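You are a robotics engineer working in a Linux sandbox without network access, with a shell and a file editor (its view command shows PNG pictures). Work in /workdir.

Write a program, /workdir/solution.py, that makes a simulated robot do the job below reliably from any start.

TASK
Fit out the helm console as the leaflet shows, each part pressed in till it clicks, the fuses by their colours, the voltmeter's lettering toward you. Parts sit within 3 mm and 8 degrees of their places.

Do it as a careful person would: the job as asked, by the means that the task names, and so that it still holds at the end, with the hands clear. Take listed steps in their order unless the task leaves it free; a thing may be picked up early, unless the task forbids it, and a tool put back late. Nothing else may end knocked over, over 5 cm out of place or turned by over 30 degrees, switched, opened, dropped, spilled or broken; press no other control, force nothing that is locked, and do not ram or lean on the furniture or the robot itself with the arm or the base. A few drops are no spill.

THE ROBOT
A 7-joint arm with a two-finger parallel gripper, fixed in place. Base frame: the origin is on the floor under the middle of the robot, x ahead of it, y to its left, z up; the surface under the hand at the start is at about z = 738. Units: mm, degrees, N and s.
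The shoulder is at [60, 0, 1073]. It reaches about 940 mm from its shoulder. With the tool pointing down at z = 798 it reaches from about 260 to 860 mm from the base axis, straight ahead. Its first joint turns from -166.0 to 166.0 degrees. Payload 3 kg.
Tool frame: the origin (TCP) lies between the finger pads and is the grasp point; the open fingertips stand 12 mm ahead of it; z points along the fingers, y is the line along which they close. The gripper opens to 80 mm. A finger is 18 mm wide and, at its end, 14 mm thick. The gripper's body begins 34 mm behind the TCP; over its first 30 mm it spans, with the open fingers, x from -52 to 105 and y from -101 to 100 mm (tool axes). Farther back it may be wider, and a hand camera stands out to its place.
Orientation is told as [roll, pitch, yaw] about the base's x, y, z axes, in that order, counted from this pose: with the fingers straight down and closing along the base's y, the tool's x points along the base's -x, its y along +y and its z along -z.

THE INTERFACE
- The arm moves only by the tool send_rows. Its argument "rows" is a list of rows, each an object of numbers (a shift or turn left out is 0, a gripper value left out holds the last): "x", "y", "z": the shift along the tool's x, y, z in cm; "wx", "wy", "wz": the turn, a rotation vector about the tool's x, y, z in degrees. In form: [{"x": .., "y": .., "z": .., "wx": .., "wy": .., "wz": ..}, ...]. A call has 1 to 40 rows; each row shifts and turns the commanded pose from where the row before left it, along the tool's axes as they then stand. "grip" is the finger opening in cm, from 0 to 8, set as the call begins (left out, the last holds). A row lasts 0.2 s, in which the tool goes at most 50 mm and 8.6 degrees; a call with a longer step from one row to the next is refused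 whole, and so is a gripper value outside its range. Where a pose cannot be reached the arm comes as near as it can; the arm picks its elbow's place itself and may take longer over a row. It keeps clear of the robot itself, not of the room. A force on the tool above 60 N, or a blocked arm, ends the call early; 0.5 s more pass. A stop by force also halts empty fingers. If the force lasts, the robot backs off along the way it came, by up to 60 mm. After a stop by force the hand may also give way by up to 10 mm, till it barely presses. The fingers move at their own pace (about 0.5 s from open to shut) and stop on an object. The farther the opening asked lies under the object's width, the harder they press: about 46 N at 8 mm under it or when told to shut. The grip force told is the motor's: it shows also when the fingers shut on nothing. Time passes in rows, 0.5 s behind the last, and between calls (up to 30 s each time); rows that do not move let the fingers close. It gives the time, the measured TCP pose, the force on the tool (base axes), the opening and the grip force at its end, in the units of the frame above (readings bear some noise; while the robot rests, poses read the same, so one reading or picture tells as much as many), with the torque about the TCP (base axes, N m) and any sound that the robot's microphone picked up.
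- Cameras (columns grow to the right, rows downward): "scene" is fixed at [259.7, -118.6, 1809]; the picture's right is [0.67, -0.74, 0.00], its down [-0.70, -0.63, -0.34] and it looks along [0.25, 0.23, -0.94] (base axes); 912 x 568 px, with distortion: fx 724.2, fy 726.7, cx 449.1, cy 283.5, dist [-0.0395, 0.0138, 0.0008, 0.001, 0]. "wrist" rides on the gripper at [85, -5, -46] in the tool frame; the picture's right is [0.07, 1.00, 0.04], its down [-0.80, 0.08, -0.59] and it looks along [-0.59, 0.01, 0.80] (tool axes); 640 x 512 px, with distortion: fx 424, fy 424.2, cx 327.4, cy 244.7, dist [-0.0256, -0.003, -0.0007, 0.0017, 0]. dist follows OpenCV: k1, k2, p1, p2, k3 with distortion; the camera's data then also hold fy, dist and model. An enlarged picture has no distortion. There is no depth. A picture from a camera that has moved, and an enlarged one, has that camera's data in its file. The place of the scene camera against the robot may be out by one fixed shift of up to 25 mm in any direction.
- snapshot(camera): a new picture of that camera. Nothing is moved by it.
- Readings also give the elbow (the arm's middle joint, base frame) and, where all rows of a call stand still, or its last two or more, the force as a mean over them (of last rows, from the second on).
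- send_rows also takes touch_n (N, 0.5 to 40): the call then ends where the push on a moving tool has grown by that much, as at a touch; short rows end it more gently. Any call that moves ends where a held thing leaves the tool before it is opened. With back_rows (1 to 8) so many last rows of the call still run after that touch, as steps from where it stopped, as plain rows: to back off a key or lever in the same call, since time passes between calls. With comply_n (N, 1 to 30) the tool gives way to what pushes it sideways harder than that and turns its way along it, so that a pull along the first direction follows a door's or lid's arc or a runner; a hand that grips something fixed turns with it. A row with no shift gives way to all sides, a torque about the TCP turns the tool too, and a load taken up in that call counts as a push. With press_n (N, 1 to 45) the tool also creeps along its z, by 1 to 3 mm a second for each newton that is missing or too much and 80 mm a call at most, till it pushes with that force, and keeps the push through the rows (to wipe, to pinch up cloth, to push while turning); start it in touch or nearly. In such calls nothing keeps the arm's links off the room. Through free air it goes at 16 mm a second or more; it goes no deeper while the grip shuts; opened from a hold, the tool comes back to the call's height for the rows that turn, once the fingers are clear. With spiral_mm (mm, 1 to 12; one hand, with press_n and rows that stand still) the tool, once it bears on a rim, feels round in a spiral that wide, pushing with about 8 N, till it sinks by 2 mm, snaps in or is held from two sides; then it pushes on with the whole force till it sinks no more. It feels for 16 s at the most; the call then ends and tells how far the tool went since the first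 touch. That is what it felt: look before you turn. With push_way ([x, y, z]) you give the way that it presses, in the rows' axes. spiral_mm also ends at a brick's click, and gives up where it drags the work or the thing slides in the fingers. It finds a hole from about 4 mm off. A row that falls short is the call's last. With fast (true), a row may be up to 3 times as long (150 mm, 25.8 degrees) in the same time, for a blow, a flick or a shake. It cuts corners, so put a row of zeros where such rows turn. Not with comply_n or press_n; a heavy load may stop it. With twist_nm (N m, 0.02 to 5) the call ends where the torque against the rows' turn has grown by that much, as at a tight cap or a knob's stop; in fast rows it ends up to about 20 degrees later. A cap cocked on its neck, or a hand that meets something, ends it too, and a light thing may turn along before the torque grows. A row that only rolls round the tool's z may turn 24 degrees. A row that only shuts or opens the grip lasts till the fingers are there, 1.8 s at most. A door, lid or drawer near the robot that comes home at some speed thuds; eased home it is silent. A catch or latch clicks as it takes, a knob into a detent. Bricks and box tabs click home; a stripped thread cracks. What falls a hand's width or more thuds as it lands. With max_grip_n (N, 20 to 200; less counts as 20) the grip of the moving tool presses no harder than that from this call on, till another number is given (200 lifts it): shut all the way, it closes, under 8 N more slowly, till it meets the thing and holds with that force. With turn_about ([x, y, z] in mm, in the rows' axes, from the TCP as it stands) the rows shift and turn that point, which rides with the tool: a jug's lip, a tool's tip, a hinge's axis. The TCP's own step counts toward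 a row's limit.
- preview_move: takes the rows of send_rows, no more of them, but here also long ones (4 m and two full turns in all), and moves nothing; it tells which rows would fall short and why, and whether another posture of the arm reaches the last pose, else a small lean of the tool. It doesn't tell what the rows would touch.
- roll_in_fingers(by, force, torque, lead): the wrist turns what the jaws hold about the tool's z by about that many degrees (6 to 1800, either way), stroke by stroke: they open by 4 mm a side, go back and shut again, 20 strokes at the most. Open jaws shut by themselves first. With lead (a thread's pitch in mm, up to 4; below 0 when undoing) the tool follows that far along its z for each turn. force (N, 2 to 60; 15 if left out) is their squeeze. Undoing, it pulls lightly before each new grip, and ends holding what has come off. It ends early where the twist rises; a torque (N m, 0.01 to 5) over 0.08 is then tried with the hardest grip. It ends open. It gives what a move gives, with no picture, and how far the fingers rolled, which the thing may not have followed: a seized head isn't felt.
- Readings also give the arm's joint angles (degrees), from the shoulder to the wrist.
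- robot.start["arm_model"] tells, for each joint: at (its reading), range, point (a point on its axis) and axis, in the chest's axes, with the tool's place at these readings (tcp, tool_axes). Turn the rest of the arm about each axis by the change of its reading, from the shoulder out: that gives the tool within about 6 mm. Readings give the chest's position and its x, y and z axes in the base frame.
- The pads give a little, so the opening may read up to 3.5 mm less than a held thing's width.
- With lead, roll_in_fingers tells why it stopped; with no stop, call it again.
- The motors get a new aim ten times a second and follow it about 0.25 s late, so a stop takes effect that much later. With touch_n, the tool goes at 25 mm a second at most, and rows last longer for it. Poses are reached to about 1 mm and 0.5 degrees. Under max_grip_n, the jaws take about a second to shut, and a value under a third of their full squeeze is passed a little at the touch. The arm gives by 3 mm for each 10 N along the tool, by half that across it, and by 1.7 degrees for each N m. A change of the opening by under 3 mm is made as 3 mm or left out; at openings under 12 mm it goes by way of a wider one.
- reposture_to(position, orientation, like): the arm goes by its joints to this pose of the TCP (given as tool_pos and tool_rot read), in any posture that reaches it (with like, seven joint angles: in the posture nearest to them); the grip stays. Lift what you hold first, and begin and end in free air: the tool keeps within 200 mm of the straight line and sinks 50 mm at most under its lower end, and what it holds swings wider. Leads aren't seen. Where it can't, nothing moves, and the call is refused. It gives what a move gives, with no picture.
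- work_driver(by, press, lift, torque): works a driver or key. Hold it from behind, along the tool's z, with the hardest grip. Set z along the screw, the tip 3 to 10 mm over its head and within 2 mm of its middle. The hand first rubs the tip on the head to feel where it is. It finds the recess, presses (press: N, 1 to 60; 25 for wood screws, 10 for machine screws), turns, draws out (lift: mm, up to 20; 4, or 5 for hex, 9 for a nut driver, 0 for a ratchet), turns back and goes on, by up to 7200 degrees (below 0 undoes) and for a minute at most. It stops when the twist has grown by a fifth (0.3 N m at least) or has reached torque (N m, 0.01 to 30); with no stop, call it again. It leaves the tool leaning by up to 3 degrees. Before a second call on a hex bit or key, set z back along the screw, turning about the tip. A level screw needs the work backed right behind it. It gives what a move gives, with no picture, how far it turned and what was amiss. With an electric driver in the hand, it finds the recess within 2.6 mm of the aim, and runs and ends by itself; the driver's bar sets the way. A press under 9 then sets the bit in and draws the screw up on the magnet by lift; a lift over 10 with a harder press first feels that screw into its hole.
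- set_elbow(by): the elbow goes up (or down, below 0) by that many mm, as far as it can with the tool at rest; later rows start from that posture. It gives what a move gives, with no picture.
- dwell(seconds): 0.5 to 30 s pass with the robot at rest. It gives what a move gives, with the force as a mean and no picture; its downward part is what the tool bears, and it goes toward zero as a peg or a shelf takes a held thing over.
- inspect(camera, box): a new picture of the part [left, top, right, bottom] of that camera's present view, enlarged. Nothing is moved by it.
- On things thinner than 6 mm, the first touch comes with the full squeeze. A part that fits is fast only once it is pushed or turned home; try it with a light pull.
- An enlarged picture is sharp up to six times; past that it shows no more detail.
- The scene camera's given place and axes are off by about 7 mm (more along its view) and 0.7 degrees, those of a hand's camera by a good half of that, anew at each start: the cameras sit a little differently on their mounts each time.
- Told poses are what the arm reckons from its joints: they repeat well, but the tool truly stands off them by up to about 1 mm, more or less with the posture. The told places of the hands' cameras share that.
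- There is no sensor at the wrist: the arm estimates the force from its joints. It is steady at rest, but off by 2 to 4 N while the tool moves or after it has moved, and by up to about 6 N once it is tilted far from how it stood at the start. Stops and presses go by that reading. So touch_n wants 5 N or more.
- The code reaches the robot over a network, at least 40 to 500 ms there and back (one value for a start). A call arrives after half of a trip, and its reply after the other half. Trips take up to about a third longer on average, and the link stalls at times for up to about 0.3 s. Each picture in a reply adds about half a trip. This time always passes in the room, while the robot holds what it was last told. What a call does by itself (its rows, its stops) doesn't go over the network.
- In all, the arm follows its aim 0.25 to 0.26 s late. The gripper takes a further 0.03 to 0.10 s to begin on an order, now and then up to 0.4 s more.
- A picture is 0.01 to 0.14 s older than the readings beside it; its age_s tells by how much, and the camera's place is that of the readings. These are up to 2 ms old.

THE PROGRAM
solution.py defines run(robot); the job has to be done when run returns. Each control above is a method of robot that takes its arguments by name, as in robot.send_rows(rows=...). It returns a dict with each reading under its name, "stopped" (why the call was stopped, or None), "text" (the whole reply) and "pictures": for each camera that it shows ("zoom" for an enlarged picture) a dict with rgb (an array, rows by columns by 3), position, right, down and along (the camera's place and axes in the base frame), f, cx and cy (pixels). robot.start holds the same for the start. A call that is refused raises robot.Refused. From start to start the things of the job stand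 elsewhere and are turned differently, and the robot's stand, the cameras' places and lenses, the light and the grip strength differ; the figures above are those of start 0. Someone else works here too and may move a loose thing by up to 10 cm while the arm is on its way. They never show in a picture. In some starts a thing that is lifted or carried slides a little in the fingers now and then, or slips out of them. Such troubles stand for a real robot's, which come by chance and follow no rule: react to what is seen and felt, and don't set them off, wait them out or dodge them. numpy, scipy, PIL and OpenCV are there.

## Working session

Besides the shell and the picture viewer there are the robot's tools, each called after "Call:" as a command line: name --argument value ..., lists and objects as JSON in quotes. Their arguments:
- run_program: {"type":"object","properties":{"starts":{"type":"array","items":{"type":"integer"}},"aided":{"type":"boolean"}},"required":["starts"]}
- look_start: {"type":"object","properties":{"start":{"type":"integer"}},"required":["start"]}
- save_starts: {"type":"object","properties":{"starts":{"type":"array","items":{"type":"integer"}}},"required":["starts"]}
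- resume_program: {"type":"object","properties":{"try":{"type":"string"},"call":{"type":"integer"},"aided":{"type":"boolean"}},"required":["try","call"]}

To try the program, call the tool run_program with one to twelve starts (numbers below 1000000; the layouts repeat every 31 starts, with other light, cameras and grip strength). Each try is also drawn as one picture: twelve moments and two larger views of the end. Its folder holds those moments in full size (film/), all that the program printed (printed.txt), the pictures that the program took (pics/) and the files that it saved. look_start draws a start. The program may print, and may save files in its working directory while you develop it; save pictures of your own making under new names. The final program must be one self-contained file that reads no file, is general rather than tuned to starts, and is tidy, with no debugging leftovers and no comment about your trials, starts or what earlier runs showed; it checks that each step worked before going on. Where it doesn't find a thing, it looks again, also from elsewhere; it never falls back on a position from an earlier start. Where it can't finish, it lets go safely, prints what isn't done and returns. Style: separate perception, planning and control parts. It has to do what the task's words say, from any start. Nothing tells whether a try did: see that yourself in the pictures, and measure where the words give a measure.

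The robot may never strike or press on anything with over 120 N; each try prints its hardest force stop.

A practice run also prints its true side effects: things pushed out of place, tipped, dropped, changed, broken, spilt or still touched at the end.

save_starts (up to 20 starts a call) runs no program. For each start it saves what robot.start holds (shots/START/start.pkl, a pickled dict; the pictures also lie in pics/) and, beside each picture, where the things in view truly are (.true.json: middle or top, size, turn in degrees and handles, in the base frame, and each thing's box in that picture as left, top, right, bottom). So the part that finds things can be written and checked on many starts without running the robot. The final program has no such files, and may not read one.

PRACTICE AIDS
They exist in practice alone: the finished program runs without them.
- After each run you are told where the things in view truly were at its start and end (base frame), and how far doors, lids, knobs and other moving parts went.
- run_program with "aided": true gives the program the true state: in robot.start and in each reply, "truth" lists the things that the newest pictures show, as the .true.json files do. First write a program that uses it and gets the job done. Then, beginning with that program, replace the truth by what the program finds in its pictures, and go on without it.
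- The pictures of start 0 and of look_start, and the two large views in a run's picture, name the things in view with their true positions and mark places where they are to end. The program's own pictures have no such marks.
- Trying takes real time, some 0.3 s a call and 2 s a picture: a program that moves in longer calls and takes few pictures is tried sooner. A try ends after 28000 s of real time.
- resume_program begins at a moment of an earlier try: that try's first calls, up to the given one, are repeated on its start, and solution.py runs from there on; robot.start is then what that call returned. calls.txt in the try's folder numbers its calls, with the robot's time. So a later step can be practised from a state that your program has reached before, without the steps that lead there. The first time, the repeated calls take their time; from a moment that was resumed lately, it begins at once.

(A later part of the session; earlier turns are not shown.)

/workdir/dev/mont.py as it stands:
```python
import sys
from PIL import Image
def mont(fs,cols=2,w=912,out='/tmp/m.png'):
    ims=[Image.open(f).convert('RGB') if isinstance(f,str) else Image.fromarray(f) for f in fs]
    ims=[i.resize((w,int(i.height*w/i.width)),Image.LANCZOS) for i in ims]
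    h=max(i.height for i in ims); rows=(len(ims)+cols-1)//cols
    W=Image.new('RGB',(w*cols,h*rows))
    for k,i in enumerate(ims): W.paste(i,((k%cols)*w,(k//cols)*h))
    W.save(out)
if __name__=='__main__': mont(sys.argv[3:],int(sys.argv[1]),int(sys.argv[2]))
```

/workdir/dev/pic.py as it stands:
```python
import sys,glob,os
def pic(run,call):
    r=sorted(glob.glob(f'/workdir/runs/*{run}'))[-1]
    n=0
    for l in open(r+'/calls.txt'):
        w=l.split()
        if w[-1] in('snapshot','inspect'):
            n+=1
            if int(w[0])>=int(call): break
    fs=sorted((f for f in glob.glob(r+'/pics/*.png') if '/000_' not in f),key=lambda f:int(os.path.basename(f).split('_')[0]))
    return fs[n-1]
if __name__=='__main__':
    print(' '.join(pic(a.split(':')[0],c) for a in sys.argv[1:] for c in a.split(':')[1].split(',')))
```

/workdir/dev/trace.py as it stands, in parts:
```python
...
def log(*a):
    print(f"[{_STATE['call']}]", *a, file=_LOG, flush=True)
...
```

Call:
run_program --starts '[186,187,188,189,190,191,192,193,194,195,196,197]'

```text
start 186: the program ran to its end; ended at 1616 s after 856 calls; force stops 0; side effects: none; picture: runs/031_start186/film.png
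truly, at the start (base frame, mm): lamp rocker middle [387.0, 518.0, 749.0], turned 90.0 degrees; lamp rocker middle [510.0, 354.0, 749.0], turned -127.0 degrees; lamp rocker middle [591.0, 491.0, 749.0], turned -177.0 degrees; horn rocker middle [411.0, 105.0, 749.0], turned 39.0 degrees; voltmeter middle [383.0, 330.0, 751.0], turned 85.0 degrees; power outlet barrel middle [644.0, 395.0, 756.0], turned 62.0 degrees; main switch grip middle [706.0, 418.0, 753.0], turned 139.0 degrees; cube relay middle [394.0, 424.0, 751.0], turned -128.0 degrees; cube relay middle [470.0, 553.0, 751.0], turned 26.0 degrees; terminal boot middle [351.0, 109.0, 747.0], turned 36.0 degrees; terminal boot middle [496.0, 476.0, 747.0], turned 157.0 degrees; blade fuse middle [637.0, -160.0, 740.0], turned 180.0 degrees; blade fuse middle [642.0, -43.0, 740.0], turned 64.0 degrees; blade fuse middle [721.0, -212.0, 740.0], turned -55.0 degrees; blade fuse middle [594.0, -52.0, 740.0], turned 96.0 degrees; blade fuse middle [504.0, -41.0, 740.0], turned -167.0 degrees
truly, at the end (base frame, mm): lamp rocker middle [482.0, 179.0, 771.0], turned 93.0 degrees; lamp rocker middle [480.0, 222.0, 771.0], turned 93.0 degrees; lamp rocker middle [485.0, 135.0, 771.0], turned 93.0 degrees; horn rocker middle [487.0, 92.0, 771.0], turned -87.0 degrees; voltmeter middle [537.0, 213.0, 772.0], turned -87.0 degrees; power outlet barrel middle [490.0, 31.0, 770.0], turned -115.0 degrees; main switch grip middle [536.0, 139.0, 792.0], turned -87.0 degrees; cube relay middle [600.0, 76.0, 794.0], turned -87.0 degrees; cube relay middle [603.0, 27.0, 794.0], turned -87.0 degrees; terminal boot middle [545.0, 73.0, 793.0], turned 13.0 degrees; terminal boot middle [547.0, 24.0, 793.0], turned 71.0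 degrees; blade fuse middle [596.0, 155.0, 790.0], turned -85.0 degrees; blade fuse middle [593.0, 200.0, 790.0], turned -87.0 degrees; blade fuse middle [594.0, 178.0, 790.0], turned -85.0 degrees; blade fuse middle [592.0, 223.0, 790.0], turned -87.0 degrees; blade fuse middle [598.0, 132.0, 790.0], turned -89.0 degrees
All parts are pressed home.

start 187: the program ran to its end; ended at 1413 s after 969 calls; force stops 0; side effects: none; picture: runs/031_start187/film.png
truly, at the start (base frame, mm): lamp rocker middle [729.0, 152.0, 758.0], turned 160.0 degrees; lamp rocker middle [655.0, 73.0, 758.0], turned -46.0 degrees; lamp rocker middle [748.0, 323.0, 758.0], turned -45.0 degrees; horn rocker middle [540.0, 154.0, 758.0], turned -40.0 degrees; voltmeter middle [467.0, 275.0, 761.0], turned -173.0 degrees; power outlet barrel middle [609.0, 326.0, 766.0], turned 67.0 degrees; main switch grip middle [416.0, -332.0, 762.0], turned -88.0 degrees; cube relay middle [679.0, 169.0, 760.0], turned -86.0 degrees; cube relay middle [697.0, 271.0, 760.0], turned -125.0 degrees; terminal boot middle [699.0, -310.0, 756.0], turned 128.0 degrees; terminal boot middle [442.0, -104.0, 756.0], turned 168.0 degrees; blade fuse middle [499.0, -394.0, 748.0], turned 130.0 degrees; blade fuse middle [703.0, -377.0, 748.0], turned -91.0 degrees; blade fuse middle [413.0, -424.0, 748.0], turned 1.0 degrees; blade fuse middle [543.0, -291.0, 748.0], turned 26.0 degrees; blade fuse middle [640.0, -349.0, 748.0], turned -119.0 degrees
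truly, at the end (base frame, mm): lamp rocker middle [729.0, 152.0, 758.0], turned 160.0 degrees; lamp rocker middle [655.0, 73.0, 758.0], turned -46.0 degrees; lamp rocker middle [748.0, 323.0, 758.0], turned -45.0 degrees; horn rocker middle [540.0, 154.0, 758.0], turned -40.0 degrees; voltmeter middle [467.0, 275.0, 761.0], turned -173.0 degrees; power outlet barrel middle [609.0, 326.0, 766.0], turned 67.0 degrees; main switch grip middle [416.0, -332.0, 762.0], turned -88.0 degrees; cube relay middle [679.0, 169.0, 760.0], turned -86.0 degrees; cube relay middle [697.0, 271.0, 760.0], turned -125.0 degrees; terminal boot middle [699.0, -310.0, 756.0], turned 128.0 degrees; terminal boot middle [442.0, -104.0, 756.0], turned 168.0 degrees; blade fuse middle [684.0, -77.0, 803.0], turned -95.0 degrees; blade fuse middle [877.0, -286.0, 748.0], turned 139.0 degrees; blade fuse middle [686.0, -53.0, 803.0], turned 85.0 degrees; blade fuse middle [691.0, -3.0, 803.0], turned 85.0 degrees; blade fuse middle [681.0, -102.0, 803.0], turned -95.0 degrees
green fuse: the part has moved
blue fuse: the part is not in its seat
blue fuse: the stray part did not come
blue fuse: the stray part did not come
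blue fuse: the stray part did not come
blue fuse: the stray part did not come
blue fuse: the part slipped out of the fingers
Not fitted: blue fuse, clear cover, black relay, black relay, red switch grip, black voltmeter, red boot, black boot, black rocker, black rocker, black rocker, red rocker, black outlet

start 188: the program ran to its end; ended at 722 s after 512 calls; force stops 0; side effects: none; picture: runs/031_start188/film.png
truly, at the start (base frame, mm): lamp rocker middle [325.0, 828.0, 761.0], turned -163.0 degrees; lamp rocker middle [176.0, 618.0, 761.0], turned -84.0 degrees; lamp rocker middle [18.0, 600.0, 761.0], turned -91.0 degrees; horn rocker middle [331.0, 718.0, 761.0], turned -171.0 degrees; voltmeter middle [120.0, 531.0, 763.0], turned 24.0 degrees; power outlet barrel middle [256.0, 687.0, 769.0], turned -166.0 degrees; main switch grip middle [290.0, 343.0, 765.0], turned -133.0 degrees; cube relay middle [174.0, 402.0, 763.0], turned -71.0 degrees; cube relay middle [217.0, 567.0, 763.0], turned 108.0 degrees; terminal boot middle [327.0, 225.0, 759.0], turned 173.0 degrees; terminal boot middle [399.0, 201.0, 759.0], turned 93.0 degrees; blade fuse middle [435.0, 242.0, 751.0], turned -45.0 degrees; blade fuse middle [609.0, 357.0, 751.0], turned 14.0 degrees; blade fuse middle [609.0, 90.0, 751.0], turned -78.0 degrees; blade fuse middle [528.0, 288.0, 751.0], turned 0.0 degrees; blade fuse middle [568.0, 152.0, 751.0], turned 149.0 degrees
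truly, at the end (base frame, mm): lamp rocker middle [325.0, 828.0, 761.0], turned -163.0 degrees; lamp rocker middle [176.0, 618.0, 761.0], turned -84.0 degrees; lamp rocker middle [18.0, 600.0, 761.0], turned -91.0 degrees; horn rocker middle [331.0, 718.0, 761.0], turned -171.0 degrees; voltmeter middle [120.0, 531.0, 763.0], turned 24.0 degrees; power outlet barrel middle [256.0, 687.0, 769.0], turned -166.0 degrees; main switch grip middle [290.0, 343.0, 765.0], turned -133.0 degrees; cube relay middle [174.0, 402.0, 763.0], turned -71.0 degrees; cube relay middle [217.0, 567.0, 763.0], turned 108.0 degrees; terminal boot middle [327.0, 225.0, 759.0], turned 173.0 degrees; terminal boot middle [384.0, 264.0, 759.0], turned 93.0 degrees; blade fuse middle [433.0, 510.0, 806.0], turned -38.0 degrees; blade fuse middle [394.0, 541.0, 806.0], turned -38.0 degrees; blade fuse middle [413.0, 525.0, 806.0], turned -38.0 degrees; blade fuse middle [374.0, 557.0, 806.0], turned -38.0 degrees; blade fuse middle [318.0, 471.0, 753.0], turned -167.0 degrees
green fuse: the part is not in its seat
Not fitted: green fuse, clear cover, black relay, black relay, red switch grip, black voltmeter, red boot, black boot, black rocker, black rocker, black rocker, red rocker, black outlet

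start 189: the program ran to its end; ended at 1459 s after 846 calls; force stops 0; side effects: none; picture: runs/031_start189/film.png
truly, at the start (base frame, mm): lamp rocker middle [689.0, 454.0, 743.0], turned -47.0 degrees; lamp rocker middle [381.0, 273.0, 743.0], turned -98.0 degrees; lamp rocker middle [638.0, 329.0, 743.0], turned -122.0 degrees; horn rocker middle [332.0, 455.0, 743.0], turned -176.0 degrees; voltmeter middle [416.0, -222.0, 746.0], turned 132.0 degrees; power outlet barrel middle [627.0, 191.0, 751.0], turned -149.0 degrees; main switch grip middle [589.0, 489.0, 747.0], turned 82.0 degrees; cube relay middle [479.0, 365.0, 745.0], turned 90.0 degrees; cube relay middle [396.0, 357.0, 745.0], turned 13.0 degrees; terminal boot middle [534.0, 391.0, 741.0], turned 104.0 degrees; terminal boot middle [446.0, -115.0, 741.0], turned 78.0 degrees; blade fuse middle [492.0, -101.0, 734.0], turned -146.0 degrees; blade fuse middle [568.0, -282.0, 734.0], turned 77.0 degrees; blade fuse middle [496.0, -201.0, 746.0], turned 88.0 degrees; blade fuse middle [362.0, -236.0, 734.0], turned 118.0 degrees; fuse cover middle [684.0, -293.0, 745.0], turned 128.0 degrees
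truly, at the end (base frame, mm): lamp rocker middle [446.0, 82.0, 766.0], turned -88.0 degrees; lamp rocker middle [444.0, 127.0, 766.0], turned -88.0 degrees; lamp rocker middle [443.0, 171.0, 766.0], turned 93.0 degrees; horn rocker middle [448.0, 37.0, 766.0], turned -88.0 degrees; voltmeter middle [501.0, 161.0, 767.0], turned -88.0 degrees; power outlet barrel middle [450.0, -25.0, 765.0], turned 124.0 degrees; main switch grip middle [499.0, 85.0, 788.0], turned -88.0 degrees; cube relay middle [564.0, 19.0, 789.0], turned -88.0 degrees; cube relay middle [566.0, -31.0, 790.0], turned -88.0 degrees; terminal boot middle [507.0, 17.0, 789.0], turned 21.0 degrees; terminal boot middle [509.0, -34.0, 789.0], turned -158.0 degrees; blade fuse middle [558.0, 171.0, 786.0], turned -88.0 degrees; blade fuse middle [559.0, 147.0, 785.0], turned -87.0 degrees; blade fuse middle [560.0, 124.0, 785.0], turned -88.0 degrees; blade fuse middle [561.0, 101.0, 785.0], turned -88.0 degrees; blade fuse middle [562.0, 77.0, 785.0], turned -87.0 degrees
clear cover: the part is not as it was seen
All parts are pressed home.

start 190: the program ran to its end; ended at 1811 s after 903 calls; force stops 0; side effects: none; picture: runs/031_start190/film.png
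truly, at the start (base frame, mm): lamp rocker middle [489.0, 198.0, 754.0], turned -140.0 degrees; lamp rocker middle [517.0, 426.0, 754.0], turned -96.0 degrees; lamp rocker middle [602.0, 372.0, 754.0], turned -133.0 degrees; horn rocker middle [877.0, 339.0, 754.0], turned -123.0 degrees; voltmeter middle [709.0, -352.0, 757.0], turned 85.0 degrees; power outlet barrel middle [764.0, 247.0, 762.0], turned -39.0 degrees; main switch grip middle [452.0, 470.0, 758.0], turned 78.0 degrees; cube relay middle [461.0, 268.0, 756.0], turned 155.0 degrees; cube relay middle [532.0, -133.0, 756.0], turned -23.0 degrees; terminal boot middle [667.0, 386.0, 752.0], turned 175.0 degrees; terminal boot middle [767.0, 399.0, 752.0], turned -140.0 degrees; blade fuse middle [753.0, -280.0, 744.0], turned 101.0 degrees; blade fuse middle [717.0, -160.0, 744.0], turned 7.0 degrees; blade fuse middle [519.0, -186.0, 744.0], turned 95.0 degrees; blade fuse middle [786.0, -165.0, 744.0], turned 134.0 degrees; blade fuse middle [813.0, -217.0, 744.0], turned 170.0 degrees
truly, at the end (base frame, mm): lamp rocker middle [572.0, 76.0, 778.0], turned 91.0 degrees; lamp rocker middle [571.0, 122.0, 778.0], turned -89.0 degrees; lamp rocker middle [570.0, 168.0, 778.0], turned 91.0 degrees; horn rocker middle [573.0, 29.0, 778.0], turned -89.0 degrees; voltmeter middle [631.0, 156.0, 779.0], turned -89.0 degrees; power outlet barrel middle [574.0, -35.0, 776.0], turned 145.0 degrees; main switch grip middle [627.0, 78.0, 800.0], turned -89.0 degrees; cube relay middle [693.0, 9.0, 802.0], turned -89.0 degrees; cube relay middle [694.0, -43.0, 802.0], turned -89.0 degrees; terminal boot middle [634.0, 7.0, 801.0], turned 81.0 degrees; terminal boot middle [635.0, -45.0, 801.0], turned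 42.0 degrees; blade fuse middle [691.0, 93.0, 798.0], turned -89.0 degrees; blade fuse middle [691.0, 142.0, 797.0], turned -88.0 degrees; blade fuse middle [691.0, 117.0, 798.0], turned -88.0 degrees; blade fuse middle [690.0, 166.0, 797.0], turned -89.0 degrees; blade fuse middle [692.0, 69.0, 798.0], turned -88.0 degrees
All parts are pressed home.

start 191: the program ran to its end; ended at 1412 s after 861 calls; force stops 0; side effects: none; picture: runs/031_start191/film.png
truly, at the start (base frame, mm): lamp rocker middle [588.0, 415.0, 760.0], turned -128.0 degrees; lamp rocker middle [776.0, 180.0, 760.0], turned -118.0 degrees; lamp rocker middle [642.0, 312.0, 760.0], turned 119.0 degrees; horn rocker middle [804.0, -311.0, 760.0], turned 96.0 degrees; voltmeter middle [633.0, 235.0, 763.0], turned 9.0 degrees; power outlet barrel middle [491.0, 275.0, 768.0], turned 153.0 degrees; main switch grip middle [810.0, 239.0, 764.0], turned -74.0 degrees; cube relay middle [481.0, 196.0, 762.0], turned 19.0 degrees; cube relay middle [644.0, 498.0, 762.0], turned 85.0 degrees; terminal boot middle [761.0, 418.0, 759.0], turned -69.0 degrees; terminal boot middle [791.0, -203.0, 759.0], turned 11.0 degrees; blade fuse middle [718.0, -286.0, 763.0], turned 83.0 degrees; blade fuse middle [787.0, -103.0, 751.0], turned -108.0 degrees; blade fuse middle [608.0, -296.0, 751.0], turned -29.0 degrees; blade fuse middle [736.0, -140.0, 751.0], turned -28.0 degrees; blade fuse middle [522.0, -107.0, 751.0], turned -154.0 degrees
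truly, at the end (base frame, mm): lamp rocker middle [568.0, 100.0, 783.0], turned -85.0 degrees; lamp rocker middle [571.0, 57.0, 783.0], turned 95.0 degrees; lamp rocker middle [564.0, 142.0, 783.0], turned 95.0 degrees; horn rocker middle [575.0, 14.0, 783.0], turned -85.0 degrees; voltmeter middle [621.0, 135.0, 783.0], turned -85.0 degrees; power outlet barrel middle [580.0, -45.0, 781.0], turned -23.0 degrees; main switch grip middle [622.0, 62.0, 804.0], turned -85.0 degrees; cube relay middle [692.0, -46.0, 805.0], turned -85.0 degrees; cube relay middle [688.0, 2.0, 805.0], turned -85.0 degrees; terminal boot middle [633.0, -2.0, 804.0], turned 53.0 degrees; terminal boot middle [637.0, -51.0, 804.0], turned -162.0 degrees; blade fuse middle [680.0, 80.0, 801.0], turned -84.0 degrees; blade fuse middle [678.0, 125.0, 802.0], turned -87.0 degrees; blade fuse middle [679.0, 103.0, 801.0], turned -85.0 degrees; blade fuse middle [675.0, 147.0, 802.0], turned -85.0 degrees; blade fuse middle [683.0, 58.0, 801.0], turned -85.0 degrees
clear cover: the part is not as it was seen
All parts are pressed home.

start 192: the program ran to its end; ended at 1481 s after 910 calls; force stops 0; side effects: none; picture: runs/031_start192/film.png
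truly, at the start (base frame, mm): lamp rocker middle [354.0, 743.0, 745.0], turned 153.0 degrees; lamp rocker middle [340.0, 634.0, 745.0], turned 135.0 degrees; lamp rocker middle [299.0, 327.0, 745.0], turned 43.0 degrees; horn rocker middle [505.0, 574.0, 745.0], turned -76.0 degrees; voltmeter middle [426.0, 640.0, 748.0], turned -99.0 degrees; power outlet barrel middle [408.0, 811.0, 754.0], turned -58.0 degrees; main switch grip middle [484.0, 137.0, 749.0], turned -127.0 degrees; cube relay middle [155.0, 625.0, 747.0], turned -150.0 degrees; terminal boot middle [728.0, 18.0, 743.0], turned -67.0 degrees; terminal boot middle [585.0, 476.0, 743.0], turned 87.0 degrees; blade fuse middle [731.0, 215.0, 735.0], turned -52.0 degrees; blade fuse middle [695.0, 316.0, 735.0], turned -81.0 degrees; blade fuse middle [614.0, 64.0, 735.0], turned 81.0 degrees; blade fuse middle [584.0, 235.0, 735.0], turned 94.0 degrees; blade fuse middle [562.0, 90.0, 735.0], turned -26.0 degrees; fuse cover middle [818.0, 218.0, 747.0], turned -140.0 degrees
truly, at the end (base frame, mm): lamp rocker middle [432.0, 338.0, 771.0], turned 128.0 degrees; lamp rocker middle [371.0, 416.0, 771.0], turned 128.0 degrees; lamp rocker middle [402.0, 377.0, 771.0], turned 129.0 degrees; horn rocker middle [463.0, 299.0, 771.0], turned -51.0 degrees; voltmeter middle [430.0, 445.0, 772.0], turned -52.0 degrees; power outlet barrel middle [507.0, 246.0, 769.0], turned 70.0 degrees; main switch grip middle [478.0, 376.0, 795.0], turned 129.0 degrees; cube relay middle [614.0, 316.0, 796.0], turned -52.0 degrees; cube relay middle [579.0, 360.0, 796.0], turned -51.0 degrees; terminal boot middle [529.0, 321.0, 796.0], turned -146.0 degrees; terminal boot middle [564.0, 277.0, 796.0], turned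 95.0 degrees; blade fuse middle [522.0, 431.0, 792.0], turned 128.0 degrees; blade fuse middle [490.0, 471.0, 791.0], turned -52.0 degrees; blade fuse middle [506.0, 451.0, 793.0], turned 129.0 degrees; blade fuse middle [474.0, 492.0, 792.0], turned 128.0 degrees; blade fuse middle [538.0, 411.0, 792.0], turned -52.0 degrees
yellow fuse: the part has moved
black rocker: the part is not as it was seen
black rocker: the part is not as it was seen
black rocker: there is no room for the hand
All parts are pressed home.

start 193: the program ran to its end; ended at 1701 s after 988 calls; force stops 0; side effects: none; picture: runs/031_start193/film.png
truly, at the start (base frame, mm): lamp rocker middle [-14.0, 629.0, 747.0], turned -42.0 degrees; lamp rocker middle [362.0, 662.0, 747.0], turned -18.0 degrees; lamp rocker middle [570.0, 145.0, 747.0], turned -32.0 degrees; horn rocker middle [44.0, 815.0, 747.0], turned 73.0 degrees; voltmeter middle [184.0, 692.0, 750.0], turned 21.0 degrees; power outlet barrel middle [71.0, 731.0, 756.0], turned 61.0 degrees; main switch grip middle [284.0, 694.0, 752.0], turned -60.0 degrees; cube relay middle [162.0, 755.0, 750.0], turned -163.0 degrees; cube relay middle [189.0, 608.0, 750.0], turned 46.0 degrees; terminal boot middle [553.0, 264.0, 746.0], turned 154.0 degrees; terminal boot middle [138.0, 483.0, 746.0], turned 42.0 degrees; blade fuse middle [510.0, 224.0, 738.0], turned -91.0 degrees; blade fuse middle [300.0, 277.0, 738.0], turned -78.0 degrees; blade fuse middle [453.0, 313.0, 738.0], turned -176.0 degrees; blade fuse middle [620.0, 382.0, 738.0], turned -67.0 degrees; blade fuse middle [379.0, 188.0, 738.0], turned -135.0 degrees
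truly, at the end (base frame, mm): lamp rocker middle [260.0, 500.0, 771.0], turned 140.0 degrees; lamp rocker middle [295.0, 470.0, 771.0], turned 140.0 degrees; lamp rocker middle [224.0, 530.0, 771.0], turned 140.0 degrees; horn rocker middle [330.0, 441.0, 771.0], turned -40.0 degrees; voltmeter middle [273.0, 567.0, 772.0], turned -40.0 degrees; power outlet barrel middle [379.0, 399.0, 770.0], turned 20.0 degrees; main switch grip middle [330.0, 513.0, 794.0], turned -40.0 degrees; cube relay middle [424.0, 517.0, 795.0], turned -40.0 degrees; cube relay middle [465.0, 484.0, 795.0], turned -40.0 degrees; terminal boot middle [387.0, 472.0, 795.0], turned -6.0 degrees; terminal boot middle [427.0, 438.0, 795.0], turned 2.0 degrees; blade fuse middle [360.0, 571.0, 791.0], turned -40.0 degrees; blade fuse middle [324.0, 602.0, 791.0], turned -39.0 degrees; blade fuse middle [342.0, 587.0, 791.0], turned -39.0 degrees; blade fuse middle [305.0, 618.0, 791.0], turned -40.0 degrees; blade fuse middle [379.0, 556.0, 792.0], turned -40.0 degrees
yellow fuse: the part is not in its seat
clear cover: the part has moved
All parts are pressed home.

start 194: the program ran to its end; ended at 1543 s after 980 calls; force stops 0; side effects: none; picture: runs/031_start194/film.png
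truly, at the start (base frame, mm): lamp rocker middle [479.0, 562.0, 747.0], turned 174.0 degrees; lamp rocker middle [330.0, 779.0, 747.0], turned 25.0 degrees; lamp rocker middle [288.0, 667.0, 747.0], turned -28.0 degrees; horn rocker middle [345.0, 529.0, 747.0], turned -53.0 degrees; voltmeter middle [465.0, 684.0, 749.0], turned 80.0 degrees; power outlet barrel middle [259.0, 601.0, 755.0], turned -21.0 degrees; main switch grip middle [538.0, 728.0, 751.0], turned -167.0 degrees; cube relay middle [297.0, 474.0, 749.0], turned -122.0 degrees; cube relay middle [559.0, 618.0, 749.0], turned -102.0 degrees; terminal boot middle [874.0, 253.0, 745.0], turned -107.0 degrees; terminal boot middle [486.0, 238.0, 745.0], turned -19.0 degrees; blade fuse middle [810.0, 213.0, 737.0], turned -81.0 degrees; blade fuse middle [559.0, 207.0, 737.0], turned 155.0 degrees; blade fuse middle [724.0, 92.0, 737.0], turned 86.0 degrees; blade fuse middle [792.0, 310.0, 737.0], turned 43.0 degrees; blade fuse middle [653.0, 166.0, 737.0], turned 170.0 degrees
truly, at the end (base frame, mm): lamp rocker middle [528.0, 388.0, 771.0], turned 128.0 degrees; lamp rocker middle [498.0, 426.0, 771.0], turned 128.0 degrees; lamp rocker middle [468.0, 464.0, 771.0], turned 128.0 degrees; horn rocker middle [557.0, 350.0, 771.0], turned 128.0 degrees; voltmeter middle [526.0, 492.0, 772.0], turned -52.0 degrees; power outlet barrel middle [599.0, 297.0, 770.0], turned -159.0 degrees; main switch grip middle [572.0, 424.0, 795.0], turned 128.0 degrees; cube relay middle [671.0, 407.0, 797.0], turned -52.0 degrees; cube relay middle [704.0, 365.0, 796.0], turned -52.0 degrees; terminal boot middle [622.0, 370.0, 796.0], turned 79.0 degrees; terminal boot middle [655.0, 327.0, 796.0], turned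 -14.0 degrees; blade fuse middle [616.0, 477.0, 793.0], turned -52.0 degrees; blade fuse middle [585.0, 517.0, 792.0], turned -52.0 degrees; blade fuse middle [601.0, 497.0, 792.0], turned -52.0 degrees; blade fuse middle [569.0, 536.0, 792.0], turned -52.0 degrees; blade fuse middle [631.0, 457.0, 792.0], turned -53.0 degrees
red switch grip: there is no room for the hand
red rocker: the arm stopped on its way: the held thing left the tool; the commanded pose is now the measured one
All parts are pressed home.

start 195: the program ran to its end; ended at 1650 s after 1064 calls; force stops 0; side effects: none; picture: runs/031_start195/film.png
truly, at the start (base frame, mm): lamp rocker middle [668.0, 315.0, 744.0], turned -93.0 degrees; lamp rocker middle [397.0, 207.0, 744.0], turned -48.0 degrees; lamp rocker middle [671.0, 406.0, 744.0], turned -177.0 degrees; horn rocker middle [509.0, -407.0, 744.0], turned -57.0 degrees; voltmeter middle [718.0, 183.0, 747.0], turned -26.0 degrees; power outlet barrel middle [457.0, 270.0, 753.0], turned -82.0 degrees; main switch grip middle [842.0, 253.0, 749.0], turned 6.0 degrees; cube relay middle [417.0, -125.0, 747.0], turned 106.0 degrees; cube relay middle [404.0, -10.0, 747.0], turned -55.0 degrees; terminal boot middle [550.0, 294.0, 742.0], turned -133.0 degrees; terminal boot middle [732.0, 321.0, 742.0], turned -19.0 degrees; blade fuse middle [358.0, -295.0, 734.0], turned -31.0 degrees; blade fuse middle [432.0, -187.0, 734.0], turned 2.0 degrees; blade fuse middle [381.0, -345.0, 734.0], turned -73.0 degrees; blade fuse middle [710.0, -193.0, 734.0], turned 56.0 degrees; blade fuse middle [574.0, -326.0, 734.0], turned -177.0 degrees
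truly, at the end (base frame, mm): lamp rocker middle [511.0, 86.0, 770.0], turned 84.0 degrees; lamp rocker middle [516.0, 134.0, 770.0], turned -97.0 degrees; lamp rocker middle [506.0, 37.0, 770.0], turned 84.0 degrees; horn rocker middle [500.0, -12.0, 770.0], turned -96.0 degrees; voltmeter middle [578.0, 114.0, 771.0], turned -96.0 degrees; power outlet barrel middle [493.0, -80.0, 768.0], turned 91.0 degrees; main switch grip middle [564.0, 32.0, 794.0], turned -96.0 degrees; cube relay middle [624.0, -50.0, 795.0], turned -96.0 degrees; cube relay middle [617.0, -105.0, 796.0], turned -97.0 degrees; terminal boot middle [561.0, -43.0, 795.0], turned 150.0 degrees; terminal boot middle [555.0, -98.0, 795.0], turned 156.0 degrees; blade fuse middle [633.0, 39.0, 790.0], turned -97.0 degrees; blade fuse middle [639.0, 90.0, 790.0], turned -96.0 degrees; blade fuse middle [636.0, 65.0, 790.0], turned 84.0 degrees; blade fuse middle [642.0, 115.0, 790.0], turned 84.0 degrees; blade fuse middle [630.0, 14.0, 790.0], turned 84.0 degrees
black relay: the part slipped out of the fingers
red switch grip: the part has moved
All parts are pressed home.

start 196: the program ran to its end; ended at 1615 s after 908 calls; force stops 0; side effects: none; picture: runs/031_start196/film.png
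truly, at the start (base frame, mm): lamp rocker middle [651.0, 318.0, 749.0], turned -96.0 degrees; lamp rocker middle [28.0, 668.0, 749.0], turned -131.0 degrees; lamp rocker middle [213.0, 463.0, 749.0], turned 126.0 degrees; horn rocker middle [138.0, 562.0, 749.0], turned 173.0 degrees; voltmeter middle [206.0, 780.0, 752.0], turned 139.0 degrees; power outlet barrel middle [257.0, 599.0, 757.0], turned 71.0 degrees; main switch grip middle [504.0, 251.0, 753.0], turned 84.0 degrees; cube relay middle [302.0, 697.0, 751.0], turned -70.0 degrees; cube relay middle [196.0, 720.0, 751.0], turned 113.0 degrees; terminal boot middle [329.0, 651.0, 747.0], turned -5.0 degrees; terminal boot middle [129.0, 655.0, 747.0], turned 172.0 degrees; blade fuse middle [742.0, 314.0, 740.0], turned 88.0 degrees; blade fuse middle [601.0, 341.0, 740.0], turned 118.0 degrees; blade fuse middle [489.0, 118.0, 740.0], turned -175.0 degrees; blade fuse middle [377.0, 211.0, 740.0], turned -64.0 degrees; blade fuse middle [559.0, 211.0, 740.0], turned -108.0 degrees
truly, at the end (base frame, mm): lamp rocker middle [331.0, 445.0, 772.0], turned 137.0 degrees; lamp rocker middle [298.0, 476.0, 772.0], turned 137.0 degrees; lamp rocker middle [364.0, 414.0, 772.0], turned 137.0 degrees; horn rocker middle [396.0, 383.0, 772.0], turned -42.0 degrees; voltmeter middle [347.0, 510.0, 773.0], turned -43.0 degrees; power outlet barrel middle [442.0, 341.0, 771.0], turned -60.0 degrees; main switch grip middle [400.0, 454.0, 794.0], turned -43.0 degrees; cube relay middle [530.0, 418.0, 796.0], turned -43.0 degrees; cube relay middle [493.0, 453.0, 796.0], turned -43.0 degrees; terminal boot middle [453.0, 411.0, 795.0], turned 161.0 degrees; terminal boot middle [490.0, 376.0, 795.0], turned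 34.0 degrees; blade fuse middle [382.0, 557.0, 792.0], turned -43.0 degrees; blade fuse middle [399.0, 541.0, 792.0], turned -43.0 degrees; blade fuse middle [415.0, 525.0, 792.0], turned 138.0 degrees; blade fuse middle [433.0, 509.0, 792.0], turned -43.0 degrees; blade fuse middle [450.0, 493.0, 792.0], turned -44.0 degrees
black relay: the part slipped out of the fingers
All parts are pressed home.

start 197: the program ran to its end; ended at 1540 s after 843 calls; force stops 1, the hardest at 60 N; side effects: none; picture: runs/031_start197/film.png
truly, at the start (base frame, mm): lamp rocker middle [600.0, 493.0, 760.0], turned 89.0 degrees; lamp rocker middle [208.0, 576.0, 760.0], turned -31.0 degrees; lamp rocker middle [172.0, 519.0, 760.0], turned 157.0 degrees; horn rocker middle [304.0, 322.0, 760.0], turned -143.0 degrees; voltmeter middle [279.0, 618.0, 763.0], turned -54.0 degrees; power outlet barrel middle [393.0, 721.0, 768.0], turned 170.0 degrees; main switch grip middle [760.0, 374.0, 764.0], turned -65.0 degrees; cube relay middle [196.0, 438.0, 762.0], turned -15.0 degrees; cube relay middle [566.0, 66.0, 762.0], turned -163.0 degrees; terminal boot middle [380.0, 586.0, 758.0], turned 152.0 degrees; terminal boot middle [518.0, 518.0, 758.0], turned -30.0 degrees; blade fuse middle [704.0, 122.0, 751.0], turned 78.0 degrees; blade fuse middle [440.0, 156.0, 751.0], turned 6.0 degrees; blade fuse middle [808.0, 88.0, 751.0], turned 13.0 degrees; blade fuse middle [518.0, 213.0, 751.0], turned -161.0 degrees; blade fuse middle [605.0, 184.0, 751.0], turned 138.0 degrees
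truly, at the end (base frame, mm): lamp rocker middle [440.0, 363.0, 784.0], turned -42.0 degrees; lamp rocker middle [406.0, 393.0, 784.0], turned -42.0 degrees; lamp rocker middle [372.0, 424.0, 784.0], turned 138.0 degrees; horn rocker middle [474.0, 332.0, 784.0], turned -42.0 degrees; voltmeter middle [421.0, 460.0, 785.0], turned -42.0 degrees; power outlet barrel middle [521.0, 289.0, 782.0], turned 5.0 degrees; main switch grip middle [476.0, 404.0, 806.0], turned 138.0 degrees; cube relay middle [609.0, 370.0, 808.0], turned -42.0 degrees; cube relay middle [571.0, 404.0, 808.0], turned -42.0 degrees; terminal boot middle [531.0, 361.0, 807.0], turned 115.0 degrees; terminal boot middle [570.0, 326.0, 807.0], turned 168.0 degrees; blade fuse middle [508.0, 461.0, 805.0], turned -42.0 degrees; blade fuse middle [473.0, 493.0, 804.0], turned -43.0 degrees; blade fuse middle [491.0, 477.0, 804.0], turned -42.0 degrees; blade fuse middle [455.0, 509.0, 804.0], turned -42.0 degrees; blade fuse middle [526.0, 445.0, 803.0], turned 138.0 degrees
red fuse: the arm stopped on its way: the held thing left the tool; the commanded pose is now the measured one
black relay: the part is not as it was seen
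black rocker: the part is not as it was seen
All parts are pressed home.
```

```bash
cd /workdir; dev/sm 031 | cut -c1-100; for s in 187 188 193; do c=$(grep -m1 "not in its seat" runs/031_start$s/log.txt | sed 's/^\[\([0-9]*\).*/\1/'); b=$(awk -F'[][]' -v c=$c '/BEGIN insert/ && $2<c {b=$2} END{print b}' runs/031_start$s/log.txt); echo "== $s $b $c"; done
```

```text
== 031_start186 17 [855] cpu 117.92039538 takes 25 drags 0 press 6 scans 8
 green fuse: [82] INHAND [-0. -0. 0. 0. -0. 0.] origin [-0. -0. -0.] 0.0
== 031_start187 4 [969] cpu 198.21491792 takes 7 drags 0 press 5 scans 221
 green fuse: [79] the part has moved
 red fuse: [143] INHAND [ 0. -0. 0. -0. -0. -0.] origin [ 0. -0. 0.] 0.0
 red fuse: [180] INHAND [-6.5 -0. 4.5 0. -0.2 -0. ] origin [-0. -0.2 -7.9] 0.99
 blue fuse: [363] INHAND [-10. 0. 6.7 0. 1.6 -0. ] origin [ -0.1 -1. -11.7] 1.0
 blue fuse: [382] the part is not in its seat
 blue fuse: [467] the stray part did not come
 blue fuse: [555] the stray part did not come
 blue fuse: [644] the stray part did not come
 blue fuse: [732] the stray part did not come
 blue fuse: [821] the part slipped out of the fingers
== 031_start188 4 [512] cpu 71.571260166 takes 9 drags 1 press 5 scans 46
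 green fuse: [134] the part is not in its seat
== 031_start189 17 [844] cpu 106.72747437 takes 23 drags 0 press 3 scans 9
 clear cover: [463] the part is not as it was seen
== 031_start190 17 [902] cpu 182.10168909 takes 27 drags 2 press 6 scans 10
== 031_start191 17 [860] cpu 137.00447886 takes 28 drags 0 press 3 scans 25
 clear cover: [363] the part is not as it was seen
== 031_start192 17 [910] cpu 190.03510785 takes 29 drags 1 press 4 scans 13
 yellow fuse: [208] the part has moved
 black rocker: [637] the part is not as it was seen
 black rocker: [748] the part is not as it was seen
 black rocker: [755] there is no room for the hand
== 031_start193 17 [988] cpu 153.74111946 takes 29 drags 1 press 5 scans 13
 yellow fuse: [277] the part is not in its seat
 yellow fuse: [310] INHAND [ 0. 0. -0. 0. -0. 0.] origin [-0. 0. 0.] 0.0
 clear cover: [539] the part has moved
 black rocker: [850] INHAND [-0. 0. 0. 0. 0. -0.] origin [0. 0. 0.] 0.0
== 031_start194 17 [980] cpu 155.36138301 takes 30 drags 2 press 6 scans 13
 red fuse: [144] INHAND [-0. -0. 0. 0. 0. 0.] origin [ 0. -0. -0.] 0.0
 red switch: [528] there is no room for the hand
 black boot: [663] INHAND [ 0.1 0.1 3.4 0. 0.1 -0.1] origin [ 0.1 0.1 -3.4] 0.87
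 black rocker: [746] INHAND [ 1.3 0.1 1.8 -0. 0. -0.1] origin [ 0.2 -0.4 -2.2] 0.93
 red rocker: [897] the arm stopped on its way: the held thing left the tool; the commanded pose is n
== 031_start195 17 [1063] cpu 148.1634942 takes 26 drags 1 press 6 scans 12
 red fuse: [464] INHAND [0. 0. 0. 0. 0. 0.] origin [ 0. -0. -0.] 0.0
 black relay: [662] the part slipped out of the fingers
 red switch: [732] the part has moved
 red boot: [802] INHAND [ 0.1 -0.2 2.8 0. 1.1 0. ] origin [ 0.5 0.2 -2.8] 0.93
== 031_start196 17 [906] cpu 147.32667522 takes 27 drags 1 press 4 scans 11
 black relay: [531] the part slipped out of the fingers
 black voltmeter: [619] INHAND [ 0.3 0.3 2.2 -0.1 0.1 -0.2] origin [ 0. 0.4 -2.2] 0.95
== 031_start197 17 [843] cpu 179.39611613 takes 28 drags 2 press 4 scans 14
 red fuse: [344] INHAND [ -0. -0.1 -0. 0. -14. 0. ] origin [ 0.7 -2.5 0.3] 0.28
 red fuse: [347] the arm stopped on its way: the held thing left the tool; the commanded pose is now
 black relay: [463] the part is not as it was seen
 red boot: [566] INHAND [ 0.1 0.1 2.8 -0. 0.8 0. ] origin [ 0.3 0.2 -2.8] 0.93
 black boot: [594] INHAND [-0. 0. 0. 0. -0. -0.] origin [0. 0. 0.] 0.0
 black rocker: [742] the part is not as it was seen
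 black rocker: [761] INHAND [ 0.5 0.3 4.8 0.2 -0.9 -0.1] origin [ 0.3 0. -4.8] 0.93
== 187 296 382
== 188 108 134
== 193 195 277
```

```bash
cd /workdir; W=125 dev/lg 031_start188 96 134 | sed "s/send //; s/'//g"; W=125 dev/lg 031_start187 285 382 | grep -v "send\|repo"; W=125 dev/lg 031_start193 185 277 | grep -v "send\|repo"
```

```text
[96] {grip: 3.15} [514.3 162.7 825.8] F [-0.5 0.2 0.5] gap 31.0 
[97] repo [520.4 128.8 821.] F [-0.7 -1.1 -0.4] gap 31.0 
[99] CONFIRM fuse True [0.7 -0.1 -0. -0. -0. 0.1]
[100] {grip: 3.15} [520.4 128.7 821.1] F [-0.7 -1. -0.3] gap 31.0 
[101] {touch_n: 8} [517.5 145.9 788.9] F [-0.5 -2.1 -0.3] gap 31.0 
[102] {touch_n: 7} [516.2 156.7 766.2] F [0. -1. -0.1] gap 31.0 
[103] CONFIRM fuse True [-0.1 0.2 0. 0. -0. 0.1]
[104] {touch_n: 6} [516.4 156.6 762.8] F [0. -0.6 1.2] gap 31.0 @ 6: touch 
[105] {grip: 0.0} [516.4 156.6 762.8] F [-0.2 0. -1.1] gap 19.2 
[106] INHAND [0.1 0.1 0.1 0.6 0.4 -0.3] origin [-0.1 0.2 0.1] 0.9
[107] [516.3 156.6 772.9] F [-0.6 -0.9 0.2] gap 19.2 
[108] [520.9 127.8 821.2] F [-1. -0.6 -0.2] gap 19.2 
[108] END take None
[108] BEGIN insert
[109] repo [461.2 487.7 876.] F [-1.6 -0.4 2.] gap 19.2 
[110] CONSOLE [0.2 0. 0.1]
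[111] INHAND [-0.1 -0. 0.2 -0.4 -0.2 0.2] origin [-0.3 0. -0.] 0.97
[111] HOME [461.8 487.7 816.4] green fuse lean 36 proud 3.6 entry 6.9
[112] {touch_n: 9} [461.6 487.7 831.9] F [-1.7 1.2 1.7] gap 19.2 
[113] {touch_n: 7} [462.2 488.1 823.5] F [-2.9 0.1 2.6] gap 19.2 @ 9: touch 
[114] [461.6 487.4 822.7] F [-1.2 1. 6.5] gap 19.2 
[115] [461.6 487.5 822.1] F [-2.5 1.3 10.7] gap 19.2 
[116] [461.7 487.5 821.8] F [-2.6 -0.8 15.6] gap 19.2 
[117] [461.7 487.6 821.6] F [-3.3 -1.5 17.5] gap 19.2 
[118] [461.8 487.7 821.9] F [-3.9 -1.1 6.4] gap 19.2 
[118] TAP fuse [461.8 487.7 816.4] below rim 1.4
[119] [461.8 487.7 821.9] F [-4.4 -2.1 14.1] gap 19.2 
[120] [461.8 487.6 821.6] F [-2.1 -1.1 19.4] gap 19.2 
[121] [461.8 487.5 821.2] F [-3.4 0.6 25.4] gap 19.2 
[122] [461.7 487.4 819.8] F [-0.1 1.6 28.2] gap 19.2 
[123] [461.6 487.4 819.9] F [-4.3 2.7 5.6] gap 19.2 
[124] {grip: 2.55} [461.6 487.4 820.5] F [-2.5 0.7 0.3] gap 25.1 
[125] [477.2 474.5 880.] F [-1.5 0.1 -1.1] gap 25.1 
[126] {grip: 0.0} [477.1 474.7 880.2] F [-1.2 0.4 -0.3] gap 0.0 
[126] END insert None
[126] BEGIN press
[126] HOME [452. 495.3 819.3] green fuse press
[127] {grip: 4.21} [477.1 474.7 880.2] F [-1.2 0.4 -0.6] gap 41.9 
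[128] repo [451.8 495.7 879.7] F [0.6 0. -0.1] gap 41.9 
[129] CONSOLE [0.2 -0.3 0.2]
[130] {touch_n: 8} [452.2 495.5 826.1] F [2.4 0.4 1.3] gap 41.9 
[131] {grip: 0.0} [452.2 495.5 826.1] F [2.5 0.3 1.] gap 0.0 
[132] {grip: 0.0} [452.2 495.5 826.1] F [2.4 0.2 1.2] gap 0.0 
[133] {grip: 4.21} [452.2 495.5 826.1] F [2.4 0.3 1.3] gap 42.2 
[134] [451.7 494.8 890.2] F [-0.2 0.5 -0.6] gap 42.2 
[134] SETBACK the part is not in its seat
[134] SCAN [-542. -120. -42.1] (400, (-60, 60))
[287] CONFIRM fuse True [-0. -0.4 -0. 0. 0. -1.3]
[291] CONFIRM fuse True [1.1 0.8 0. 0. 0. -0.8]
[294] INHAND [0.5 -0. 0.1 -0.1 2.4 0.1] origin [-0.5 -0.8 -0.8] 0.97
[296] END take None
[296] BEGIN insert
[299] CONSOLE [0.3 -0.5 -0.1]
[300] INHAND [-0.7 0. -0.5 -0. 0.1 0.] origin [0.1 0.8 -0.3] 0.91
[300] HOME [689.7 -16. 811.8] blue fuse lean 57 proud 2.6 entry 6.9
[307] TAP fuse [689.7 -16. 811.8] below rim -0.1
[310] CONSOLE [0.4 -0.4 0.]
[311] INHAND [0.1 0. -0. 0. -1.7 -0.] origin [0. 0.4 -0.3] 0.91
[311] HOME [689.8 -15.8 811.8] blue fuse lean 59 proud 2.6 entry 6.9
[318] TAP fuse [688.9 -15. 811.8] below rim 0.2
[321] CONSOLE [0.3 -0.4 0.]
[322] INHAND [-0. 0. 0.2 0. -0.7 -0.] origin [0. 0. -0.3] 0.97
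[322] HOME [689.6 -15.7 812.] blue fuse lean 59 proud 2.6 entry 6.9
[329] TAP fuse [689.8 -17.4 812.] below rim 1.0
[332] CONSOLE [0.5 -0.4 0.]
[333] INHAND [0.4 0. 0.4 -0. -0.3 -0.] origin [-0. -0.4 0.] 0.61
[333] HOME [689.9 -15.2 811.8] blue fuse lean 60 proud 2.6 entry 6.9
[339] TAP fuse [691.2 -13.6 811.8] below rim -1.0
[342] CONSOLE [0.5 -0.6 -0.1]
[343] INHAND [0.3 0. 0.3 0. -0.3 -0.] origin [-0. -0.4 0.] 0.64
[343] HOME [690. -15. 811.7] blue fuse lean 60 proud 2.6 entry 6.9
[349] TAP fuse [690.2 -16.7 811.7] below rim 0.2
[352] CONSOLE [0.3 -0.4 -0.]
[353] INHAND [0.4 -0. -0. -0. 3.2 0.] origin [-0.1 -0.8 1.1] 0.65
[353] HOME [689.8 -14.7 811.4] blue fuse lean 57 proud 2.6 entry 6.9
[359] TAP fuse [687.4 -15.1 811.4] below rim -1.9
[362] CONSOLE [0.3 -0.4 0.]
[363] INHAND [-10. 0. 6.7 0. 1.6 -0.] origin [-0.1 -1. -11.7] 1.0
[365] CONSOLE [0.4 -0.3 -0.2]
[366] INHAND [-0.2 0. 0.2 -0. 1.1 0.] origin [-0.1 -0.5 0.] 1.0
[366] HOME [689.9 -14.6 823.5] blue fuse lean 54 proud 0.0 entry 6.9
[369] TAP fuse [689. -13.8 823.5] below rim 7.7
[374] END insert None
[374] BEGIN press
[374] HOME [688.3 -27.2 816.] blue fuse press
[377] CONSOLE [0.2 -0.2 -0.1]
[382] SETBACK the part is not in its seat
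[382] SCAN [-524. -118. -41.7] (400, (-60, 60))
[186] CONFIRM fuse True [0.5 -0. 0. -0. 0. 0.1]
[190] CONFIRM fuse True [-0. -0. -0. 0. 0. 0.3]
[193] INHAND [0.1 0. 0.1 -0.1 -1.4 -0.1] origin [-0.2 -0.1 -0.3] 0.92
[195] END take None
[195] BEGIN insert
[198] CONSOLE [-0. -0.7 0.2]
[199] INHAND [0.1 0.4 -0.1 -0.1 0.2 -0.1] origin [-0.1 -0.4 -0.] 0.94
[199] HOME [350.9 579.3 800.8] yellow fuse lean 35 proud 3.5 entry 6.6
[206] TAP fuse [350.9 579.3 800.8] below rim 1.0
[209] CONSOLE [0.4 -0.3 0.1]
[210] INHAND [-0.1 -0.7 -0.4 0.3 -0.1 0.1] origin [0.6 0.5 0.4] 0.95
[210] HOME [350.8 579.2 800.3] yellow fuse lean 34 proud 3.5 entry 6.6
[217] TAP fuse [349.9 580.1 800.3] below rim 0.1
[220] CONSOLE [0.3 -0.3 0.1]
[221] INHAND [0.1 0.3 0.3 -0.2 0.1 -0.] origin [-0.3 -0.3 -0.3] 0.9
[221] HOME [351. 579.4 800.5] yellow fuse lean 35 proud 3.5 entry 6.6
[228] TAP fuse [351.2 577.7 800.5] below rim 1.2
[231] CONSOLE [0.3 -0.4 0.]
[232] INHAND [0.2 0.1 0.3 -0. -0.9 -0.1] origin [-0.2 0. -0.2] 0.94
[232] HOME [351. 579.5 800.9] yellow fuse lean 34 proud 3.5 entry 6.6
[239] TAP fuse [352.3 581.1 800.9] below rim 1.4
[242] CONSOLE [0.2 -0.4 0.1]
[243] INHAND [-0.1 0.1 -0. -0.1 -1.8 -0.1] origin [-0.4 0.2 0.5] 0.91
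[243] HOME [351. 579.4 800.9] yellow fuse lean 32 proud 3.5 entry 6.6
[250] TAP fuse [348.7 579. 800.9] below rim 0.3
[253] CONSOLE [0.2 -0.6 -0.]
[254] INHAND [0.1 -0.2 0.2 0.2 1.8 0.1] origin [0.4 -0. -0.6] 0.95
[254] HOME [351. 579.1 801.] yellow fuse lean 34 proud 3.5 entry 6.6
[260] TAP fuse [352.2 580.8 801.] below rim 1.2
[269] END insert None
[269] BEGIN press
[269] HOME [341.6 587.3 803.6] yellow fuse press
[272] CONSOLE [0.2 -0.4 0.3]
[277] SETBACK the part is not in its seat
[277] SCAN [-526. -120. -40.2] (400, (-60, 60))
```

```bash
cd /workdir; cat > dev/ft.py <<'EOF'
import sys,glob,re,numpy as np
for r in sorted(sum((glob.glob(f'/workdir/runs/{a}*') for a in sys.argv[1:]),[])):
    L=open(r+'/log.txt').read().split('\n'); cur=None; out=[]
    for l in L:
        if 'HOME' in l and 'fuse lean' in l:
            if cur is None: cur=[l[:l.index(']')+1]+'L'+l.split('lean ')[1].split()[0]+'p'+l.split('proud ')[1].split()[0]]
        elif cur is not None:
            if 'TAP' in l: cur.append(l.split()[-1])
            elif 'snap' in l: cur.append('C')
            elif 'BEGIN press' in l: cur.append('P')
            elif 'SETBACK' in l: cur.append('FAIL'); out.append(' '.join(cur)); cur=None
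            elif 'SEAT' in l: out.append(' '.join(cur)); cur=None
    print(r[-3:],' | '.join(out))
EOF
python3 dev/ft.py 028 031; python3 dev/mont.py 4 380 $(python3 dev/pic.py 031_start188:110,111,129 031_start193:198,209,242,253,272 031_start187:299,310,321,332)
```

```text
175 [114]L35p3.3 0.2 0.3 0.2 1.5 P C | [211]L35p3.3 -0.1 1.0 P C | [294]L35p3.3 -0.2 1.0 P C | [351]L40p2.4 0.8 1.2 C
176 [105]L34p3.4 0.7 0.9 -0.3 -0.3 1.5 P C | [186]L0p0.0 -0.3 -0.4 -0.2 -0.3 -0.4 -0.5 -0.2 -0.2 -0.3 -0.1 -0.2 -0.1 -0.2 0.2 FAIL | [327]L1p3.0 -0.1 0.1 1.1 P C | [418]L36p3.4 0.0 1.7 P C | [519]L35p3.4 0.8 0.6 1.3 1.1 1.1 -0.3 -0.2 1.3 C | [639]L39p2.5 1.3 P C
177 [86]L36p3.6 1.5 C | [139]L36p2.6 -0.4 0.3 -0.3 2.0 P C | [228]L35p3.6 1.5 P C | [272]L35p2.6 1.8 P C | [339]L36p2.6 1.7 P C
178 [104]L35p3.5 1.4 P C | [152]L36p2.5 0.3 1.5 P C | [254]L36p3.5 1.8 P C | [337]L35p3.5 2.0 P C | [421]L37p2.5 1.3 C
179 [123]L34p3.4 -0.4 0.7 -0.4 1.3 P C | [219]L35p2.4 -0.2 -0.1 1.2 P C | [286]L34p3.4 1.4 P C | [361]L34p3.4 1.5 P C | [428]L38p2.4 1.3 C
180 [112]L34p3.7 1.9 P C | [177]L36p2.6 1.8 C | [231]L35p3.7 1.9 P C | [296]L37p2.6 1.6 P C | [359]L35p3.7 2.0 P C
186 [110]L36p3.3 1.3 P C | [181]L37p3.3 1.4 P C | [256]L35p3.3 1.0 P C | [325]L36p3.3 2.5 P C | [391]L36p2.3 2.9 P C
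187 [100]L34p3.6 1.2 P C | [148]L53p3.6 0.4 1.0 -1.1 6.7 P C | [228]L60p2.6 2.1 P C | [300]L57p2.6 -0.1 0.2 1.0 -1.0 0.2 -1.9 7.7 P FAIL | [929]L42p2.6 1.4 P C
188 [111]L36p3.6 1.4 P FAIL | [262]L36p2.6 1.8 P C | [314]L36p3.6 1.4 P C | [387]L36p2.6 1.2 P C | [474]L36p3.6 1.5 P C
189 [105]L35p3.4 0.7 0.8 0.3 1.5 P C | [184]L1p0.0 0.8 0.9 -0.2 1.6 C | [274]L35p3.4 1.3 P C | [351]L33p3.4 1.4 P C | [425]L39p2.4 0.9 1.2 C
190 [109]L37p3.5 2.1 P C | [188]L37p2.5 2.4 P C | [260]L36p3.5 2.9 P C | [321]L35p3.5 2.0 P C | [385]L40p2.5 2.4 P C
191 [107]L36p3.2 1.5 P C | [153]L1p0.0 2.4 C | [208]L36p2.3 1.7 P C | [281]L36p3.2 1.7 P C | [345]L36p2.3 1.9 C
192 [109]L35p3.7 1.5 P C | [159]L41p3.2 1.2 P C | [228]L59p2.7 1.9 C | [290]L36p2.7 1.7 P C | [369]L59p2.7 1.1 1.9 P C
193 [85]L35p3.5 2.7 C | [133]L36p2.5 1.8 P C | [199]L35p3.5 1.0 0.1 1.2 1.4 0.3 1.2 P FAIL | [338]L35p3.5 0.8 1.9 P C | [419]L34p3.5 2.7 P C | [486]L38p2.5 0.8 1.2 P C
194 [109]L36p3.6 2.5 P C | [172]L35p2.6 2.5 C | [220]L60p2.6 2.7 P C | [290]L36p2.6 3.8 P C | [357]L35p3.6 2.2 P C
195 [110]L54p3.7 0.4 0.0 0.8 -0.9 1.2 P C | [232]L36p2.6 1.4 P C | [312]L60p2.6 0.4 0.2 -0.3 1.0 -0.8 1.4 P C | [414]L35p2.6 1.2 P C | [470]L60p2.6 0.7 1.0 1.1 -0.6 0.5 1.6 P C
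196 [112]L36p3.4 1.6 C | [166]L35p3.4 1.5 P C | [215]L40p2.4 -0.6 2.3 C | [278]L35p3.4 0.8 1.2 P C | [358]L40p2.4 0.8 1.0 P C
197 [111]L40p2.5 2.6 P C | [181]L35p2.5 2.4 C | [248]L35p3.5 3.4 P C | [309]L37p3.5 2.5 P C | [371]L39p2.5 2.0 P C
```

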